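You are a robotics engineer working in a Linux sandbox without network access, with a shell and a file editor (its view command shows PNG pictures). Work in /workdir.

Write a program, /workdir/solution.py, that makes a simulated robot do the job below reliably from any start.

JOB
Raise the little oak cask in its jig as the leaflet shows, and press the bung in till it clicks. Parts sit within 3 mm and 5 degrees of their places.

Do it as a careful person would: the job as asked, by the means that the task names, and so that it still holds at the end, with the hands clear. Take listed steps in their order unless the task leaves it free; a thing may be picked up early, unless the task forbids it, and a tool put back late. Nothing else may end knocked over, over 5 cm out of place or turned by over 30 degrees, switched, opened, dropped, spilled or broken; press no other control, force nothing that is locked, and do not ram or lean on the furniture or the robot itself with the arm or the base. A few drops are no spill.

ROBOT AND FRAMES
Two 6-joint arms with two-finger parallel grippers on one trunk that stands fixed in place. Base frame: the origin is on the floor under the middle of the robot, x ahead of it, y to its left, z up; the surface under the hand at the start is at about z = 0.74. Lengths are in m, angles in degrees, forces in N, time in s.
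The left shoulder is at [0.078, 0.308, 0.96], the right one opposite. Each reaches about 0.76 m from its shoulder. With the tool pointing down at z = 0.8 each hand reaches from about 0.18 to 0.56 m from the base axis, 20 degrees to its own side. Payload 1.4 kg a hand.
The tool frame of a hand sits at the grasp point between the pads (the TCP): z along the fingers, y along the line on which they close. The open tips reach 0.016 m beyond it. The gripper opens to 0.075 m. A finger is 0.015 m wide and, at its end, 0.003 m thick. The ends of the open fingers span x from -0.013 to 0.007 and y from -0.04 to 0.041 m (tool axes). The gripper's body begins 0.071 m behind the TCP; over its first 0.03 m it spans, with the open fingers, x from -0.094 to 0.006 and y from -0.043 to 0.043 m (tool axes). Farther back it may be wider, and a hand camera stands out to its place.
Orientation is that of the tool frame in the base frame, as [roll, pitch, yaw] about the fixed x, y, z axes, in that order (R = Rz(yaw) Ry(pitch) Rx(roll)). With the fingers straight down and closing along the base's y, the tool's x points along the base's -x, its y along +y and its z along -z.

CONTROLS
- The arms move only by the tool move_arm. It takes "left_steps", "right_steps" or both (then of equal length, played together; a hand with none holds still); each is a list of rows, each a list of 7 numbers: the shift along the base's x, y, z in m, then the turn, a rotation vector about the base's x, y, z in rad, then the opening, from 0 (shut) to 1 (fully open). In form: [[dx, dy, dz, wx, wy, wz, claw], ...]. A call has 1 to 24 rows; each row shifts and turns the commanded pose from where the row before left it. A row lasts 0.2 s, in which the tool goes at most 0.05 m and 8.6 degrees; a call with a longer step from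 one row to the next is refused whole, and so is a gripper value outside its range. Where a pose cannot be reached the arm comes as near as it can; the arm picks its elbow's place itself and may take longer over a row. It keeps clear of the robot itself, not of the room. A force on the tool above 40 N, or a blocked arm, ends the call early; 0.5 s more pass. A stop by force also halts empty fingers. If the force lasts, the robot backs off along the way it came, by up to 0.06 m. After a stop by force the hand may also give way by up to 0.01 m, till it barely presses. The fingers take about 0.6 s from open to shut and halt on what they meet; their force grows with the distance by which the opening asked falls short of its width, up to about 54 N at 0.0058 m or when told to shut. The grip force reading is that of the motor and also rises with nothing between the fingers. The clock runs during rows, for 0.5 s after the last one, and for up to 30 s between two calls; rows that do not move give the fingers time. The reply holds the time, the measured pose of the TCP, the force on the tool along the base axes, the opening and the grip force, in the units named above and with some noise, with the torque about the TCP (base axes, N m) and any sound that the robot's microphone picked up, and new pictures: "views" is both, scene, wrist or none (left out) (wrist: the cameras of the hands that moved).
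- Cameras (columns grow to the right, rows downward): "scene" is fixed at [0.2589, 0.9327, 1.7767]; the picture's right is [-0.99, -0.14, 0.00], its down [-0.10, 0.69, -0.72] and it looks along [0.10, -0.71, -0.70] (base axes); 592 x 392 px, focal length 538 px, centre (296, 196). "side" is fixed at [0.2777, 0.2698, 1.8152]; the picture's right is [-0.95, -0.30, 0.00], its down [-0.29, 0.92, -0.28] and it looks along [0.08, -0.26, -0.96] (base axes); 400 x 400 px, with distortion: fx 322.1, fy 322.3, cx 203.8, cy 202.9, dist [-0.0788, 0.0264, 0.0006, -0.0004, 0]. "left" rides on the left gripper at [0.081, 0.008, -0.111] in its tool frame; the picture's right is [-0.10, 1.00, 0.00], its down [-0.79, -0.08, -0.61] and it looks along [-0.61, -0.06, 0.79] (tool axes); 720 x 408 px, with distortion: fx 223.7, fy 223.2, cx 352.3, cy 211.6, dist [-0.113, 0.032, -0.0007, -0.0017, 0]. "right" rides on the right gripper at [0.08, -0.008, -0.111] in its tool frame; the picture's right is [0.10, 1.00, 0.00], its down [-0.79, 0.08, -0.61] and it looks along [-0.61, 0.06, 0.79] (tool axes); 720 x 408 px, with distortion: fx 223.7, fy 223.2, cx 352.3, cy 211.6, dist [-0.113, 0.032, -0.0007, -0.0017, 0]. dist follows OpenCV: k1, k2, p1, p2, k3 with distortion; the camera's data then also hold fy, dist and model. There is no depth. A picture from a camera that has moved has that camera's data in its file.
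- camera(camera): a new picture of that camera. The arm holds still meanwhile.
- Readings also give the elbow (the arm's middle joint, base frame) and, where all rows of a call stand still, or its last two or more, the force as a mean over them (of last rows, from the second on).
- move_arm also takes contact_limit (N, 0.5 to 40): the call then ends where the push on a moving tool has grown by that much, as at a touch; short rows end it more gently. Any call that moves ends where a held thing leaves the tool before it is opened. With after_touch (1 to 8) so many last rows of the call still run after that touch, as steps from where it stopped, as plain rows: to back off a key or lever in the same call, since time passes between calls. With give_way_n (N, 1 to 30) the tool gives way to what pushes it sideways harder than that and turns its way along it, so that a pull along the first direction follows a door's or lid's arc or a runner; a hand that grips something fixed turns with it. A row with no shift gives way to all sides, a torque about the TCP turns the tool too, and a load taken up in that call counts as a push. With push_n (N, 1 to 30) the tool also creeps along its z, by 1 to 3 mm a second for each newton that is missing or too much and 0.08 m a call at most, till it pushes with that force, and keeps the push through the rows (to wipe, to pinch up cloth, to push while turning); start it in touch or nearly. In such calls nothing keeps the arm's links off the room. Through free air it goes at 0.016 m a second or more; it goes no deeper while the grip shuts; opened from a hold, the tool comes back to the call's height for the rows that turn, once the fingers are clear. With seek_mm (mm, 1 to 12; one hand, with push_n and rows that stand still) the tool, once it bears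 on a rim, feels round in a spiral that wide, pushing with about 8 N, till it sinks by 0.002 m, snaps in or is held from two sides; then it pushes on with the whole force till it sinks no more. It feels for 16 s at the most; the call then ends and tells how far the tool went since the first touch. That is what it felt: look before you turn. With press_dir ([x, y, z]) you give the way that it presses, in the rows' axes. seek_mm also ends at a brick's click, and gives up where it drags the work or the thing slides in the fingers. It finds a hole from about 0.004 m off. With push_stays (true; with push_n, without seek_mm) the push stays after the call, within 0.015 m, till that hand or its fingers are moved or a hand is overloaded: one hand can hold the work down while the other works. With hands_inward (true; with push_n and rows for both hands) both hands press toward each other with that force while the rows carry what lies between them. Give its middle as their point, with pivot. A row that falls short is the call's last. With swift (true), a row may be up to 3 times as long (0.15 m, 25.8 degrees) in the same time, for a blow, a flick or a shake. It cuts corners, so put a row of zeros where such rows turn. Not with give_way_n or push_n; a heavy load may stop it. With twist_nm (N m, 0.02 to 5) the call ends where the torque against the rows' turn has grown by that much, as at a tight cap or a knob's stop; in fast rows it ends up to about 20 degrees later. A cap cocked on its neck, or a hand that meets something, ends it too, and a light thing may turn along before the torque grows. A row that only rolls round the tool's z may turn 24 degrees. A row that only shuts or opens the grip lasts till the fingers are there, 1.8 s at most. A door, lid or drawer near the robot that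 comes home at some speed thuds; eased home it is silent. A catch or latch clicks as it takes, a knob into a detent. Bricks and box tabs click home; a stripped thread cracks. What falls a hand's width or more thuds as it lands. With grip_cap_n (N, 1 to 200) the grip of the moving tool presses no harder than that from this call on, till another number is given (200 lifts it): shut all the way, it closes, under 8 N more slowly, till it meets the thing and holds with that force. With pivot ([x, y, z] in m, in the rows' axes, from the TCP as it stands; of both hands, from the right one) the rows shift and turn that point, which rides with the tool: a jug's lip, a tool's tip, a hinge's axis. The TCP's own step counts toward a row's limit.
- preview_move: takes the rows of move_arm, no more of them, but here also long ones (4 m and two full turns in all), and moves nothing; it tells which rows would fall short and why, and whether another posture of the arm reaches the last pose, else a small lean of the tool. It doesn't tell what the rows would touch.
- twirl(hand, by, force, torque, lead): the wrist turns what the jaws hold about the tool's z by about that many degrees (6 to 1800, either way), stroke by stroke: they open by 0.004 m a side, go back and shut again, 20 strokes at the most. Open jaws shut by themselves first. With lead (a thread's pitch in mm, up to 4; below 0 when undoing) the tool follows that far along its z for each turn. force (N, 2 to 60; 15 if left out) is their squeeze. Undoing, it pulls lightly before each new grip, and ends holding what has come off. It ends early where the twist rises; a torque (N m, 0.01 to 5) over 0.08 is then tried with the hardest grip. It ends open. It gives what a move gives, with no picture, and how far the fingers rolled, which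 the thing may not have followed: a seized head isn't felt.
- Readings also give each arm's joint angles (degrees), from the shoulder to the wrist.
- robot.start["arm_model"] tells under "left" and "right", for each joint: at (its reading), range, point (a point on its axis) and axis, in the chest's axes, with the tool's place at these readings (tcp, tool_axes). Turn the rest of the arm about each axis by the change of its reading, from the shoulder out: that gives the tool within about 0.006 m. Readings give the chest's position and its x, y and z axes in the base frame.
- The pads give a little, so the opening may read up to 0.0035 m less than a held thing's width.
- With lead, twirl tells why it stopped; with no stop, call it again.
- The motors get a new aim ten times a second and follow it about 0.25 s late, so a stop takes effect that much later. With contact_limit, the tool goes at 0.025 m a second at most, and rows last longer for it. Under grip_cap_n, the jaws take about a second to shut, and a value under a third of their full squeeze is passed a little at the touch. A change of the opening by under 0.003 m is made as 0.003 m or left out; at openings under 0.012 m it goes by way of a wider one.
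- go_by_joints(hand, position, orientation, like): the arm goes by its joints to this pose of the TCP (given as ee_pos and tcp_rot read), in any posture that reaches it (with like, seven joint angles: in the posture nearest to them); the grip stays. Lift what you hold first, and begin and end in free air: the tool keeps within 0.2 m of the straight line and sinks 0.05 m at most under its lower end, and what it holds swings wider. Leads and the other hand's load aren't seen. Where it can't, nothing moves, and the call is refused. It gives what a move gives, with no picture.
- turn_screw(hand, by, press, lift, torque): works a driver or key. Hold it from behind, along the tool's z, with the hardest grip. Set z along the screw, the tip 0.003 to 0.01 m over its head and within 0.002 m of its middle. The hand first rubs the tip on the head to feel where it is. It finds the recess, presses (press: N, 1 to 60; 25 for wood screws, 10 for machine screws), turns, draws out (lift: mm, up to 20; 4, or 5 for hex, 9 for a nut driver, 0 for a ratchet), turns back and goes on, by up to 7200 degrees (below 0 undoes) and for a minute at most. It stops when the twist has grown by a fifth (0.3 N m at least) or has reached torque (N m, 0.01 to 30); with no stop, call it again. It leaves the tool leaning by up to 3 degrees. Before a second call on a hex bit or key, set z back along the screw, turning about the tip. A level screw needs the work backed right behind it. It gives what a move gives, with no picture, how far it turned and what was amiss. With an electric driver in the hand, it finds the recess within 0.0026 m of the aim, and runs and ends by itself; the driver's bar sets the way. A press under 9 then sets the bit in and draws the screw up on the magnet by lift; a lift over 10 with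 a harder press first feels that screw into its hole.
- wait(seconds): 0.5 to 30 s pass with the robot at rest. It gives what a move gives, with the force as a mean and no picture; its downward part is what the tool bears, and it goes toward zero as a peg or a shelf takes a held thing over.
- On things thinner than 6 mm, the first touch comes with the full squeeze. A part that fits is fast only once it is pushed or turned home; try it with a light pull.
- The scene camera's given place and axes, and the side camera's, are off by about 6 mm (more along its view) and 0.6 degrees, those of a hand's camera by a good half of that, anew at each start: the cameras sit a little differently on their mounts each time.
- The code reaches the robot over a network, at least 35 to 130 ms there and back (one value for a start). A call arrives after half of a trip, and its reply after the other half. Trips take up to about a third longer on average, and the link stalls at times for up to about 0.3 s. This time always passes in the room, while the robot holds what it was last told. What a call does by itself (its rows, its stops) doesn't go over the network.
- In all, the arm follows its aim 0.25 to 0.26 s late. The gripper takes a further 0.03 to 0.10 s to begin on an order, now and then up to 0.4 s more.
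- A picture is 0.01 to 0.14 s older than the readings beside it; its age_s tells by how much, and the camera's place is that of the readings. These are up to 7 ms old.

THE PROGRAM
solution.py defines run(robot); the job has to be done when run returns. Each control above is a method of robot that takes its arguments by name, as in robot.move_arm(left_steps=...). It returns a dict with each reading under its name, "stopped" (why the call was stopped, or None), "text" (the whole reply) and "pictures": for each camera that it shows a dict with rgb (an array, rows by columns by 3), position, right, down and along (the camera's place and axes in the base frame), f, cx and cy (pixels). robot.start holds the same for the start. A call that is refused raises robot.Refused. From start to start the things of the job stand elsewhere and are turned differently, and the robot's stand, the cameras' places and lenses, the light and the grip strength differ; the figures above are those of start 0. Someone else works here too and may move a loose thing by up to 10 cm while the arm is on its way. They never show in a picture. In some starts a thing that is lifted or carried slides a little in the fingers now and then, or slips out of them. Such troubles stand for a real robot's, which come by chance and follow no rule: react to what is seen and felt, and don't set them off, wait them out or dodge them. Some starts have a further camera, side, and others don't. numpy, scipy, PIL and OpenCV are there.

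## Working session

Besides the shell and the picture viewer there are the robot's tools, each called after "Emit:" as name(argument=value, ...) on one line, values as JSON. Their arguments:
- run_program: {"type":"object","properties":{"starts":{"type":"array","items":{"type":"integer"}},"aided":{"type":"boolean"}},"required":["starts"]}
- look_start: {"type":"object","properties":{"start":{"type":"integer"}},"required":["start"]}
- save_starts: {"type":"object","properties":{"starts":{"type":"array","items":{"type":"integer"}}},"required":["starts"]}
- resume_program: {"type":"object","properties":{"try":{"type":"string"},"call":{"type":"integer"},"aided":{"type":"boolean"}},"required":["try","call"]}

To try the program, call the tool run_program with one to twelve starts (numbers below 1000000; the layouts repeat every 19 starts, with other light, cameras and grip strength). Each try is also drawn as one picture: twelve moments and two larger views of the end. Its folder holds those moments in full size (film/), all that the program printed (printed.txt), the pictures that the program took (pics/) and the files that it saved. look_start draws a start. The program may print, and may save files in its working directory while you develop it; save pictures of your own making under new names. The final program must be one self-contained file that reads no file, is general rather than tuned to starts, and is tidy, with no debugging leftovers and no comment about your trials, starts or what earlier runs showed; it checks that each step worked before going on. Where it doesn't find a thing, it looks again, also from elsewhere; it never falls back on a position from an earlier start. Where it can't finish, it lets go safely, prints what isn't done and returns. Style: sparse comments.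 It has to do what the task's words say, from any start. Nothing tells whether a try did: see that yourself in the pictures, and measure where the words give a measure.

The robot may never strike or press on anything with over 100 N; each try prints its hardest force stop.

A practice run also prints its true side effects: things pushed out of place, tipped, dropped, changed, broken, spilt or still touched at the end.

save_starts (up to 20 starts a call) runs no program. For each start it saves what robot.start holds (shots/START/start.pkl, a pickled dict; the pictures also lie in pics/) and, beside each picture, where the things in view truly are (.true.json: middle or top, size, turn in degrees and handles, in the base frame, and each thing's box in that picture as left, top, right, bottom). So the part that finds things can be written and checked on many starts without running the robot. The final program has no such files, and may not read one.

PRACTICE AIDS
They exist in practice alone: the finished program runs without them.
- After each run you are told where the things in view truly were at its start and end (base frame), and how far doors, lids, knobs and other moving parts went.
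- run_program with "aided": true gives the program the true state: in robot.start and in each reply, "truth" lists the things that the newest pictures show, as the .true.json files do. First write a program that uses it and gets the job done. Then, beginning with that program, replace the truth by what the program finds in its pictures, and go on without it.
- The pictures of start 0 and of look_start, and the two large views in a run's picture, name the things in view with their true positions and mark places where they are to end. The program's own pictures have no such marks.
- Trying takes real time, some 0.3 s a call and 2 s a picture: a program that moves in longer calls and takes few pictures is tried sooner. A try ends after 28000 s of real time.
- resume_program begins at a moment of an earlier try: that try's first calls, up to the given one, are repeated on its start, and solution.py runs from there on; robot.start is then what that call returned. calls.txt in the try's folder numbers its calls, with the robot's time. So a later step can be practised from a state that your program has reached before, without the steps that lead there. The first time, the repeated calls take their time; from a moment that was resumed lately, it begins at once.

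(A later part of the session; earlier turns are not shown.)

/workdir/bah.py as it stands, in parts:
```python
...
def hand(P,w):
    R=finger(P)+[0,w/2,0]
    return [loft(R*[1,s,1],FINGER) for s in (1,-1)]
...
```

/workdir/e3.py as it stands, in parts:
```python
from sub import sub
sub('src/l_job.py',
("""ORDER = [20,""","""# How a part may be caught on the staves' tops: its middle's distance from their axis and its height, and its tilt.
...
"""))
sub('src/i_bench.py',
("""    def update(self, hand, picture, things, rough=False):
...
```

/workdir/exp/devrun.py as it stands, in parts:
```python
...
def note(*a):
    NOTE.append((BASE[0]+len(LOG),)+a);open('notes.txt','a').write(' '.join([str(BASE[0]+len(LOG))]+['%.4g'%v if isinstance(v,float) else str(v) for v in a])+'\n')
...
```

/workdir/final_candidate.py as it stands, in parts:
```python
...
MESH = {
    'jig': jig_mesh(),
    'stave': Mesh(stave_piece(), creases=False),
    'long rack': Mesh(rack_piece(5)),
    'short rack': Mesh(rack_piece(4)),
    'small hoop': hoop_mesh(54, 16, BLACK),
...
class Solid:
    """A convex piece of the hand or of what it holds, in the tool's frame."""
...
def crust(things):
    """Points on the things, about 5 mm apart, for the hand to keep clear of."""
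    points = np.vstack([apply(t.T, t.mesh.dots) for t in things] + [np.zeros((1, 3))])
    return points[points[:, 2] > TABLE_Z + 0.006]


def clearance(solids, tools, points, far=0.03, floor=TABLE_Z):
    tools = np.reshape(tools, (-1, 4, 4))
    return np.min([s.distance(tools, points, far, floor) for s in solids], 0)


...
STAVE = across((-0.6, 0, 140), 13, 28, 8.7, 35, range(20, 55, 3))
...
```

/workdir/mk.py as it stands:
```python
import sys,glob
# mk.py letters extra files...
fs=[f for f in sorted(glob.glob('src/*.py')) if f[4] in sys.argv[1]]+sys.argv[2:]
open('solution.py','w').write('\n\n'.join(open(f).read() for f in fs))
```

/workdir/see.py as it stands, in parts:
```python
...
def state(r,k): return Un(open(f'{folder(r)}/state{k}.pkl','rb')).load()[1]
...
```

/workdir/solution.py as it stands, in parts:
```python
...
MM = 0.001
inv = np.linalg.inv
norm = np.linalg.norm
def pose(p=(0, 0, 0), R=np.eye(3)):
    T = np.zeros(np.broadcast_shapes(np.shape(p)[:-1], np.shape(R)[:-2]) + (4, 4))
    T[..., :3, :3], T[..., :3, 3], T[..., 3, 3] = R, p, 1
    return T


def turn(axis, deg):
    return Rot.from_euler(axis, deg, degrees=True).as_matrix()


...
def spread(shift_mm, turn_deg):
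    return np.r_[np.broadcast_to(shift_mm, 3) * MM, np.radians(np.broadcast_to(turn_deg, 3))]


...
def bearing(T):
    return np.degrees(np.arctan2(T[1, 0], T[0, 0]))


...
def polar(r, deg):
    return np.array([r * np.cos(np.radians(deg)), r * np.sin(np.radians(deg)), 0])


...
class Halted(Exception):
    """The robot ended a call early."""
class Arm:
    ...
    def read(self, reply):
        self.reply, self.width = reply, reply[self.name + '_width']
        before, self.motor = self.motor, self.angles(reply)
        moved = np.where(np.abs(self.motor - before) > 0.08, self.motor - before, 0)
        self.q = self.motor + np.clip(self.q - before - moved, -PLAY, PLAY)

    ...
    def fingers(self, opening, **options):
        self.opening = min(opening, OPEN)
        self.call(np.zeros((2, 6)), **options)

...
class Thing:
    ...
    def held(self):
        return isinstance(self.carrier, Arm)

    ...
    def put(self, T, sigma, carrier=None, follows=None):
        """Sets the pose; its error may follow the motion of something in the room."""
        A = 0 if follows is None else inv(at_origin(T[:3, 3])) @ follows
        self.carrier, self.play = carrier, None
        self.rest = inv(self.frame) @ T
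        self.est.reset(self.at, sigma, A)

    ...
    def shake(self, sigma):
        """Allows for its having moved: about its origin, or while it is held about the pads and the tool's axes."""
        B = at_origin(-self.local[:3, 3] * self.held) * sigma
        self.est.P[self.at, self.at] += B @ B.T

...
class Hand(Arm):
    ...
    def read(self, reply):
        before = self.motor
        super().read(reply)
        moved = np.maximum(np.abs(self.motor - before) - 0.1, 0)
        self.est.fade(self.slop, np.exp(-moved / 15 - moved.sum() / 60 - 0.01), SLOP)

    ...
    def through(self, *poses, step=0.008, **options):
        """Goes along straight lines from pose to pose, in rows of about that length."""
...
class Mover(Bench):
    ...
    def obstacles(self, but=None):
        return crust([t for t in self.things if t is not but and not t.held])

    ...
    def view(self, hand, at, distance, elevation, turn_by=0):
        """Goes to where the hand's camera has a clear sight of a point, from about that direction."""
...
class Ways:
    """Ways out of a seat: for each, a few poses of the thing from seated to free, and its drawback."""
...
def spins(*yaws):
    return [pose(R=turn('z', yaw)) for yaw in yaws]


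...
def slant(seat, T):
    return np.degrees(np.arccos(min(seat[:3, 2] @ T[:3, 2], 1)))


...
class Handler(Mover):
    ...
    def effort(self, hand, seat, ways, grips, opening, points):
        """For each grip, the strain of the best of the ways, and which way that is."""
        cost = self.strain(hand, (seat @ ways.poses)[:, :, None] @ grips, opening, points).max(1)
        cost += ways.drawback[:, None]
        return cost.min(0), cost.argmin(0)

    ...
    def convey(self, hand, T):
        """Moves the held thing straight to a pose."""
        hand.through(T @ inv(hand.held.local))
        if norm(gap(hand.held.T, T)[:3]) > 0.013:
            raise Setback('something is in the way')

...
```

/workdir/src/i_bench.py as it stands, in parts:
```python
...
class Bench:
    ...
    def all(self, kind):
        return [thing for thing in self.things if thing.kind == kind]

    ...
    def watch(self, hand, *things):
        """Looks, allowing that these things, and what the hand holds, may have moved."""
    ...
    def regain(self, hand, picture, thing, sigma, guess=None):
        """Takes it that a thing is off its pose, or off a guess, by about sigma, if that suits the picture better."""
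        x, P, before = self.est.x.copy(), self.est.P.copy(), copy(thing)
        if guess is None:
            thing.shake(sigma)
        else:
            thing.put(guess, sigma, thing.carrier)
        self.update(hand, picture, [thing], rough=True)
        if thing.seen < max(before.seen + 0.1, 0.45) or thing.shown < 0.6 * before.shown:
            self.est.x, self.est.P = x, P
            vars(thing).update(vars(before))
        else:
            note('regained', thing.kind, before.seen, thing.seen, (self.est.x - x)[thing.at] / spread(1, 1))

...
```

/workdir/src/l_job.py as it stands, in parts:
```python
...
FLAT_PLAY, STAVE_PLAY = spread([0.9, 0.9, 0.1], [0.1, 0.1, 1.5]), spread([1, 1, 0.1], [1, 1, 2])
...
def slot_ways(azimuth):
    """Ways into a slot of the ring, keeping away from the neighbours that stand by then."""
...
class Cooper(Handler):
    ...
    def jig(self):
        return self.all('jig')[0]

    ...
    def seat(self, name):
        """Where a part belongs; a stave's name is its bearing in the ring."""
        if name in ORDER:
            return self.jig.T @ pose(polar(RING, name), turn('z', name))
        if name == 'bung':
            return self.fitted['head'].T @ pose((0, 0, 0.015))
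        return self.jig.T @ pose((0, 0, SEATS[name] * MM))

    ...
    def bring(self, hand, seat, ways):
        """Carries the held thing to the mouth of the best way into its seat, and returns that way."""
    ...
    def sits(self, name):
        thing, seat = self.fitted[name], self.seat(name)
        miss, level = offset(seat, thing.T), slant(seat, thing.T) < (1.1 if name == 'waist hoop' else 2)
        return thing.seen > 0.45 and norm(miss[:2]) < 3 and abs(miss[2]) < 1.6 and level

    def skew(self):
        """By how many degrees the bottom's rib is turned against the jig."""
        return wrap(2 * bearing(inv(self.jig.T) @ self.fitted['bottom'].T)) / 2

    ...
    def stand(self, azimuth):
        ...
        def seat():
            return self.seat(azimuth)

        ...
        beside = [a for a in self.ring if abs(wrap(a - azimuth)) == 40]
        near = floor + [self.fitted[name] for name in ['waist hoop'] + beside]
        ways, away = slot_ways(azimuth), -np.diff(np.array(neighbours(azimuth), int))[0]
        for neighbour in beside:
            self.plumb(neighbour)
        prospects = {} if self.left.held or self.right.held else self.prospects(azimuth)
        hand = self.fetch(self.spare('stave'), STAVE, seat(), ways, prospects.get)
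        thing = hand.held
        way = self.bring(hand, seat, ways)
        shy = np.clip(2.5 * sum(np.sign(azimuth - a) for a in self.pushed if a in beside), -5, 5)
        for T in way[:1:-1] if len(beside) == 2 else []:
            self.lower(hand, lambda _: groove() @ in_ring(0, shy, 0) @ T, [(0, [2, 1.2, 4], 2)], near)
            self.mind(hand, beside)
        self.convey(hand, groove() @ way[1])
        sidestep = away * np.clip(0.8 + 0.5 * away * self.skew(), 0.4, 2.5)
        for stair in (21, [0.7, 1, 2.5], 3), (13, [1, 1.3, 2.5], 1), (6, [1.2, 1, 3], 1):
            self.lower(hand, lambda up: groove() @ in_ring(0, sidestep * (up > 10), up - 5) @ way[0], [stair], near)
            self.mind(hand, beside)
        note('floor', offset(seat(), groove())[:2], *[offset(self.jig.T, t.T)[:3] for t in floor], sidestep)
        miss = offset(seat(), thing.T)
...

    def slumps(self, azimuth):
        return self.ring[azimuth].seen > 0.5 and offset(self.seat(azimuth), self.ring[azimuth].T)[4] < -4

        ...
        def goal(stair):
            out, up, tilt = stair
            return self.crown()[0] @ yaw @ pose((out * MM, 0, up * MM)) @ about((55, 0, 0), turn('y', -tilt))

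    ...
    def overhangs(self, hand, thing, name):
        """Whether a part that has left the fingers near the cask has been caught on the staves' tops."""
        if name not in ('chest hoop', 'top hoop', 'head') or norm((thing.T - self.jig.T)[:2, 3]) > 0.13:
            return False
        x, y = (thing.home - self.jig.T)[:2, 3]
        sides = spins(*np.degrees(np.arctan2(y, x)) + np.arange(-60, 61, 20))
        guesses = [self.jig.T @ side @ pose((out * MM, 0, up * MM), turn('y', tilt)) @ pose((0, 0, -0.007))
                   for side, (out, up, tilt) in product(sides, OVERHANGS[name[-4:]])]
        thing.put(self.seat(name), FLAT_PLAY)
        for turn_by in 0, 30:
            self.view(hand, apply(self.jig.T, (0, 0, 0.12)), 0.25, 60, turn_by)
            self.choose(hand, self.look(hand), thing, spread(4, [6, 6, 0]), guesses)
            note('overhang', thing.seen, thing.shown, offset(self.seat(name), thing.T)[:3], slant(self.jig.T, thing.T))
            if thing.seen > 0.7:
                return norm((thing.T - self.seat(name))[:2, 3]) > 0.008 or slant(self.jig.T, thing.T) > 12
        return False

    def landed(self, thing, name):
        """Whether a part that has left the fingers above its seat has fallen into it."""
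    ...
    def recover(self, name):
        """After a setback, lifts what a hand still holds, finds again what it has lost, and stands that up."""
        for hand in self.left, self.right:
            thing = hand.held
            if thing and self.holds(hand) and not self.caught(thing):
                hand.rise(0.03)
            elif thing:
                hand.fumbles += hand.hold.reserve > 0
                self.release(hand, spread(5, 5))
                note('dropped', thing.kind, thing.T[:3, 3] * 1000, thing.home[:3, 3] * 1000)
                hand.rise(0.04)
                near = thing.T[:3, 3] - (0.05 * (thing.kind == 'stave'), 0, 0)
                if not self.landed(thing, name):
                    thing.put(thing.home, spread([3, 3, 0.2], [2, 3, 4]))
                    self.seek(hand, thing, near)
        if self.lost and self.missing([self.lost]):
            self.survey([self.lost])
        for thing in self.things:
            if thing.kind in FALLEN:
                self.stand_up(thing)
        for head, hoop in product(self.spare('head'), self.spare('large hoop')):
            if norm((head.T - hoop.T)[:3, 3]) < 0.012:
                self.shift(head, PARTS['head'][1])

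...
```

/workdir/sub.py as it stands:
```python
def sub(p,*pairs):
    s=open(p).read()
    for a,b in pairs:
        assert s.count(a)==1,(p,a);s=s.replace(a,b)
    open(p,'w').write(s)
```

```bash
cd /workdir && cp -r src src_old16 && cat > e4.py <<'EOF'
from sub import sub
sub('src/i_bench.py',
("""        if thing.seen < max(before.seen + 0.1, 0.45) or thing.shown < 0.6 * before.shown:
""","""        mixed_up = any(t is not thing and norm((t.T - thing.T)[:3, 3]) < 0.02 for t in self.all(thing.kind))
        if thing.seen < max(before.seen + 0.1, 0.45) or thing.shown < 0.6 * before.shown or mixed_up:
"""))
sub('src/l_job.py',
("""        x, y = (thing.home - self.jig.T)[:2, 3]
        sides = spins(*np.degrees(np.arctan2(y, x)) + np.arange(-60, 61, 20))
""","""        (x, y), fell = (thing.home - self.jig.T)[:2, 3], thing.T
        sides = spins(*np.degrees(np.arctan2(y, x)) + np.arange(-60, 61, 20))
"""),
("""        thing.put(self.seat(name), FLAT_PLAY)
        for turn_by in 0, 30:
            self.view(""","""        for turn_by in 0, 30:
            thing.put(self.seat(name), np.zeros(6))
            self.view("""),
("""            if thing.seen > 0.7:
                return norm((thing.T - self.seat(name))[:2, 3]) > 0.008 or slant(self.jig.T, thing.T) > 12
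        return False
""","""            off = norm((thing.T - self.seat(name))[:2, 3]) > 0.008 or slant(self.jig.T, thing.T) > 12
            if thing.seen > 0.7 and off:
                return True
        thing.put(fell, spread(5, 5))
        return False
"""),
("""                if not self.landed(thing, name):
""","""                if not (self.overhangs(hand, thing, name) or self.landed(thing, name)):
"""),
("""        way = self.bring(hand, seat, ways)
        shy =""","""        way = self.bring(hand, seat, ways)
        if azimuth in (220, 140):
            self.straighten(hand, azimuth, near)
        shy ="""),
("""    def slumps(self, azimuth):
""","""    def straighten(self, hand, azimuth, near):
        \"\"\"If the staves have turned the bottom, turns it back by pushing its rib with the foot of the held one.\"\"\"
        def foot(stair):
            shift = np.array([stair[0], -18 * side, stair[1]]) * MM + (bottom.T - self.jig.T)[:3, 3] * (1, 1, 0)
            return pose(shift) @ self.seat(azimuth)

        def turned():
            bottom.shake(spread(0, [0, 0, 2]))
            self.watch(hand, bottom)
            note('skew', azimuth, self.skew(), bottom.seen, bottom.shown)
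            return side * self.skew() * (bottom.seen > 0.5)

        bottom, side, mouth = self.fitted['bottom'], np.sign(180 - azimuth), hand.held.T
        way = Ways([[foot(stair) for stair in ((15, 22), (6, 22), (0, 42))]])
        cost = self.effort(hand, np.eye(4), way, inv(hand.held.local)[None], hand.width, self.obstacles())[0]
        if turned() < 2.6 or cost == np.inf:
            return
        self.convey(hand, foot((0, 42)))
        self.lower(hand, foot, [((6, 22), [1.5, 1.5, 2], 2)], near)
        for ahead in np.arange(10, 15.7, 0.8):
            if turned() < 1.3:
                break
            self.lower(hand, foot, [((ahead, 22), [0.6, 0.6, 2], 1)], near)
        bottom.seat(bottom.T, FLAT_PLAY, self.jig)
        hand.through(*[T @ inv(hand.held.local) for T in (foot((5, 26)), foot((0, 42)), mouth)])
        self.watch(hand, *near)

    def slumps(self, azimuth):
"""))
EOF
python3 e4.py && cat > exp/over.py <<'EOF'
# practice only: the bottom is laid turned; hoops and head are let go on the way over the staves
_lower=Cooper.lower;DONE={};ORNG=[None];TURN=True
def lower(self,hand,goal,stairs,things=()):
    if ORNG[0] is None: ORNG[0]=np.random.default_rng(int(abs(self.left.robot.start['left_ee_pos'][0])*1e4)+SEED)
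    n=len(self.fitted);rng=ORNG[0]
    if n==1 and TURN:
        a=rng.choice([-1,1])*rng.uniform(4,8);note('inject turn',a)
        return _lower(self,hand,lambda u:goal(u)@pose(R=turn('z',a)),stairs,things)
    if n in DROP and n not in DONE and hand.held.kind!='stave':
        DONE[n]=1;lo,hi,p=DROP[n]
        if rng.uniform()<p:
            T=hand.held.T.copy();x,y=(hand.held.home-self.jig.T)[:2,3];a=np.degrees(np.arctan2(y,x))+rng.uniform(-25,25);d=rng.uniform(lo,hi)
            G=pose(self.jig.T[:3,3]+(0,0,.158)+polar(d*MM,a),turn('z',bearing(T)))
            hand.through(G@inv(hand.held.local));self.watch(hand);note('inject',hand.held.kind,d,a)
            hand.fingers(hand.hold.opening);hand.lost=True;raise Halted('injected drop')
    _lower(self,hand,goal,stairs,things)
Cooper.lower=lower;SEED=0
DROP={12:(15,65,1),13:(12,60,.7),14:(10,45,.6)}
_unseat=Cooper.unseat
def unseat(self,name):
    if name=='bottom' and self.sits(name): return
    _unseat(self,name)
Cooper.unseat=unseat
_let_go=Cooper.let_go
def let_go(self,hand,name,seat,play,rise,things=()):
    if name=='bottom': seat=seat@pose(R=turn('z',bearing(inv(seat)@hand.held.T)))
    _let_go(self,hand,name,seat,play,rise,things)
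Cooper.let_go=let_go
EOF
python3 mk.py abcdefghijklmnopq exp/devrun.py exp/over.py && python3 -c "import ast;ast.parse(open('solution.py').read())" && cat t69.py | head -40
```

```text
from see import *
import builtins,time;builtins.note=lambda *a:None
np.set_printoptions(precision=1,suppress=True,linewidth=220)
ims=[]
for n in sys.argv[1:]:
    job=state('045_start114',14);est=job.est;hand=job.right;th=job.spare('large hoop')[0];th.home=th.T
    f=glob.glob(f'runs/046_start133/pics/{n}_*.png')[0]
    p=pic(f);pc=Picture(p);hand.q=hand.motor=hand.chain.ik(camera_pose(p)@inv(hand.mount));hand.width=.02
    th.seat(job.seat('chest hoop'),FLAT_PLAY,job.jig)
    for _ in range(2): est.fade(hand.slop,np.zeros(6),SLOP*4);align(est,hand,pc,[t for t in job.things if t is not th],[Fingers(hand)],True)
    x,P=est.x.copy(),est.P.copy();job.update(hand,pc,job.things);s0=th.seen,th.shown;job.ponder(hand,pc,th,'chest hoop')
    print(n,'seat',s0,'ponder',round(th.seen,2),th.shown,offset(job.seat('chest hoop'),th.T));est.x,est.P=x,P
    x_,y_=(th.home-job.jig.T)[:2,3];sides=spins(*np.degrees(np.arctan2(y_,x_))+np.arange(-60,61,20))
    g=[job.jig.T@side@pose((o*MM,0,u*MM),turn('y',t))@pose((0,0,-.007)) for side,(o,u,t) in product(sides,OVERHANGS['hoop'])]
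    t0=time.time();job.choose(hand,pc,th,spread(4,[6,6,0]),g)
    print('   choose',round(th.seen,2),th.shown,apply(th.T,(0,0,.007))*1000,slant(job.jig.T,th.T),round(time.time()-t0,1),'s')
    for h in job.left,job.right:
        hold=PARTS['chest hoop'][1];w=ways_out(th);tk=job.effort(h,th.T,w,hold.grips,hold.opening,job.obstacles(th))[0]
        pl=job.effort(h,job.seat('chest hoop'),level_ways(AROUND,47,61,75),hold.grips,hold.opening,job.obstacles(th))[0];print('  ',h.name,tk,pl)
    ims.append(zoomed(p,hand.camera(),[Still(t.mesh,t.T) for t in job.things],job.jig.T[:3,3]+(0,0,.1),400,(330,330)))
grid(ims,3)
```

```bash
cd /workdir && export OMP_NUM_THREADS=1 && cat > t70.py <<'EOF'
from see import *
import builtins;builtins.note=lambda *a:None
np.set_printoptions(precision=1,suppress=True,linewidth=220)
for r in ['045_start110','045_start114','045_start117','045_start120']:
  for k,az,hn in (10,220,'left'),(11,140,'right'):
    job=state(r,k);hand=getattr(job,hn);side=np.sign(180-az);bottom=job.fitted['bottom']
    def foot(stair):
        shift = np.array([stair[0], -18 * side, stair[1]]) * MM + (bottom.T - job.jig.T)[:3, 3] * (1, 1, 0)
        return pose(shift) @ job.seat(az)
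    way=Ways([[foot(s) for s in ((15,22),(6,22),(0,42))]])
    c=job.effort(hand,np.eye(4),way,STAVE.grips,.0087,job.obstacles())[0];p=job.effort(hand,job.seat(az),slot_ways(az),STAVE.grips,.028,job.obstacles())[0]
    print(r,az,c[np.isfinite(p)],p[np.isfinite(p)])
    pts=crust([t for t in job.things if t is not bottom])
    print('   clear',clearance([Solid(MESH['stave'].dots)],way.poses[0],pts,.03,0)*1000,clearance([Solid(MESH['stave'].dots)],way.poses[0],crust([bottom]),.03,0)*1000)
EOF
python3 t70.py
```

```text
045_start110 220 [inf inf inf inf 0.2 0.  0.  0.  0.  0.  0.  0. ] [1.5 0.9 0.5 0.3 0.1 0.1 0.  0.  0.  0.  0.  0. ]
   clear [6.  6.2 8.5] [ 0.5  5.4 18.4]
045_start110 140 [inf 0.4 0.1 0.  0.  0.  0.  0.  0.  0.  0.  0. ] [0.3 0.1 0.1 0.  0.  0.  0.  0.  0.  0.  0.  0. ]
   clear [6.6 4.2 9.1] [ 0.9  5.4 19.9]
045_start114 220 [inf inf inf inf 0.6 0.1 0.  0.  0.  0.  0. ] [2.  1.4 0.8 0.4 0.2 0.1 0.  0.  0.  0.  0. ]
   clear [8.3 6.6 8.4] [ 0.9  5.4 19.8]
045_start114 140 [0.8 0.2 0.  0.  0.  0.  0.  0.  0.  0.  0.  0. ] [0.2 0.1 0.1 0.  0.  0.  0.  0.  0.  0.  0.  0. ]
   clear [6.6 4.7 8.5] [-0.1  5.4 19.6]
045_start117 220 [inf inf inf inf 0.7 0.1 0.  0.  0.  0.  0.  0. ] [2.1 1.4 0.8 0.4 0.2 0.1 0.  0.  0.  0.  0.  0. ]
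   clear [6.6 3.9 8.8] [ 1.   5.4 19.9]
045_start117 140 [0.5 0.1 0.  0.  0.  0.  0.  0.  0.  0.  0.  0. ] [0.1 0.1 0.  0.  0.  0.  0.  0.  0.  0.  0.  0. ]
   clear [7.3 3.3 8.4] [ 0.1  5.4 19.6]
045_start120 220 [inf inf inf inf 0.2 0.  0.  0.  0.  0.  0. ] [1.5 0.9 0.6 0.3 0.1 0.1 0.  0.  0.  0.  0. ]
   clear [6.5 4.3 9.1] [ 1.   4.5 20.1]
045_start120 140 [0.4 0.1 0.  0.  0.  0.  0.  0.  0.  0.  0.  0. ] [0.1 0.1 0.  0.  0.  0.  0.  0.  0.  0.  0.  0. ]
   clear [7.6 4.3 9.4] [ 0.2  5.  19.5]
```

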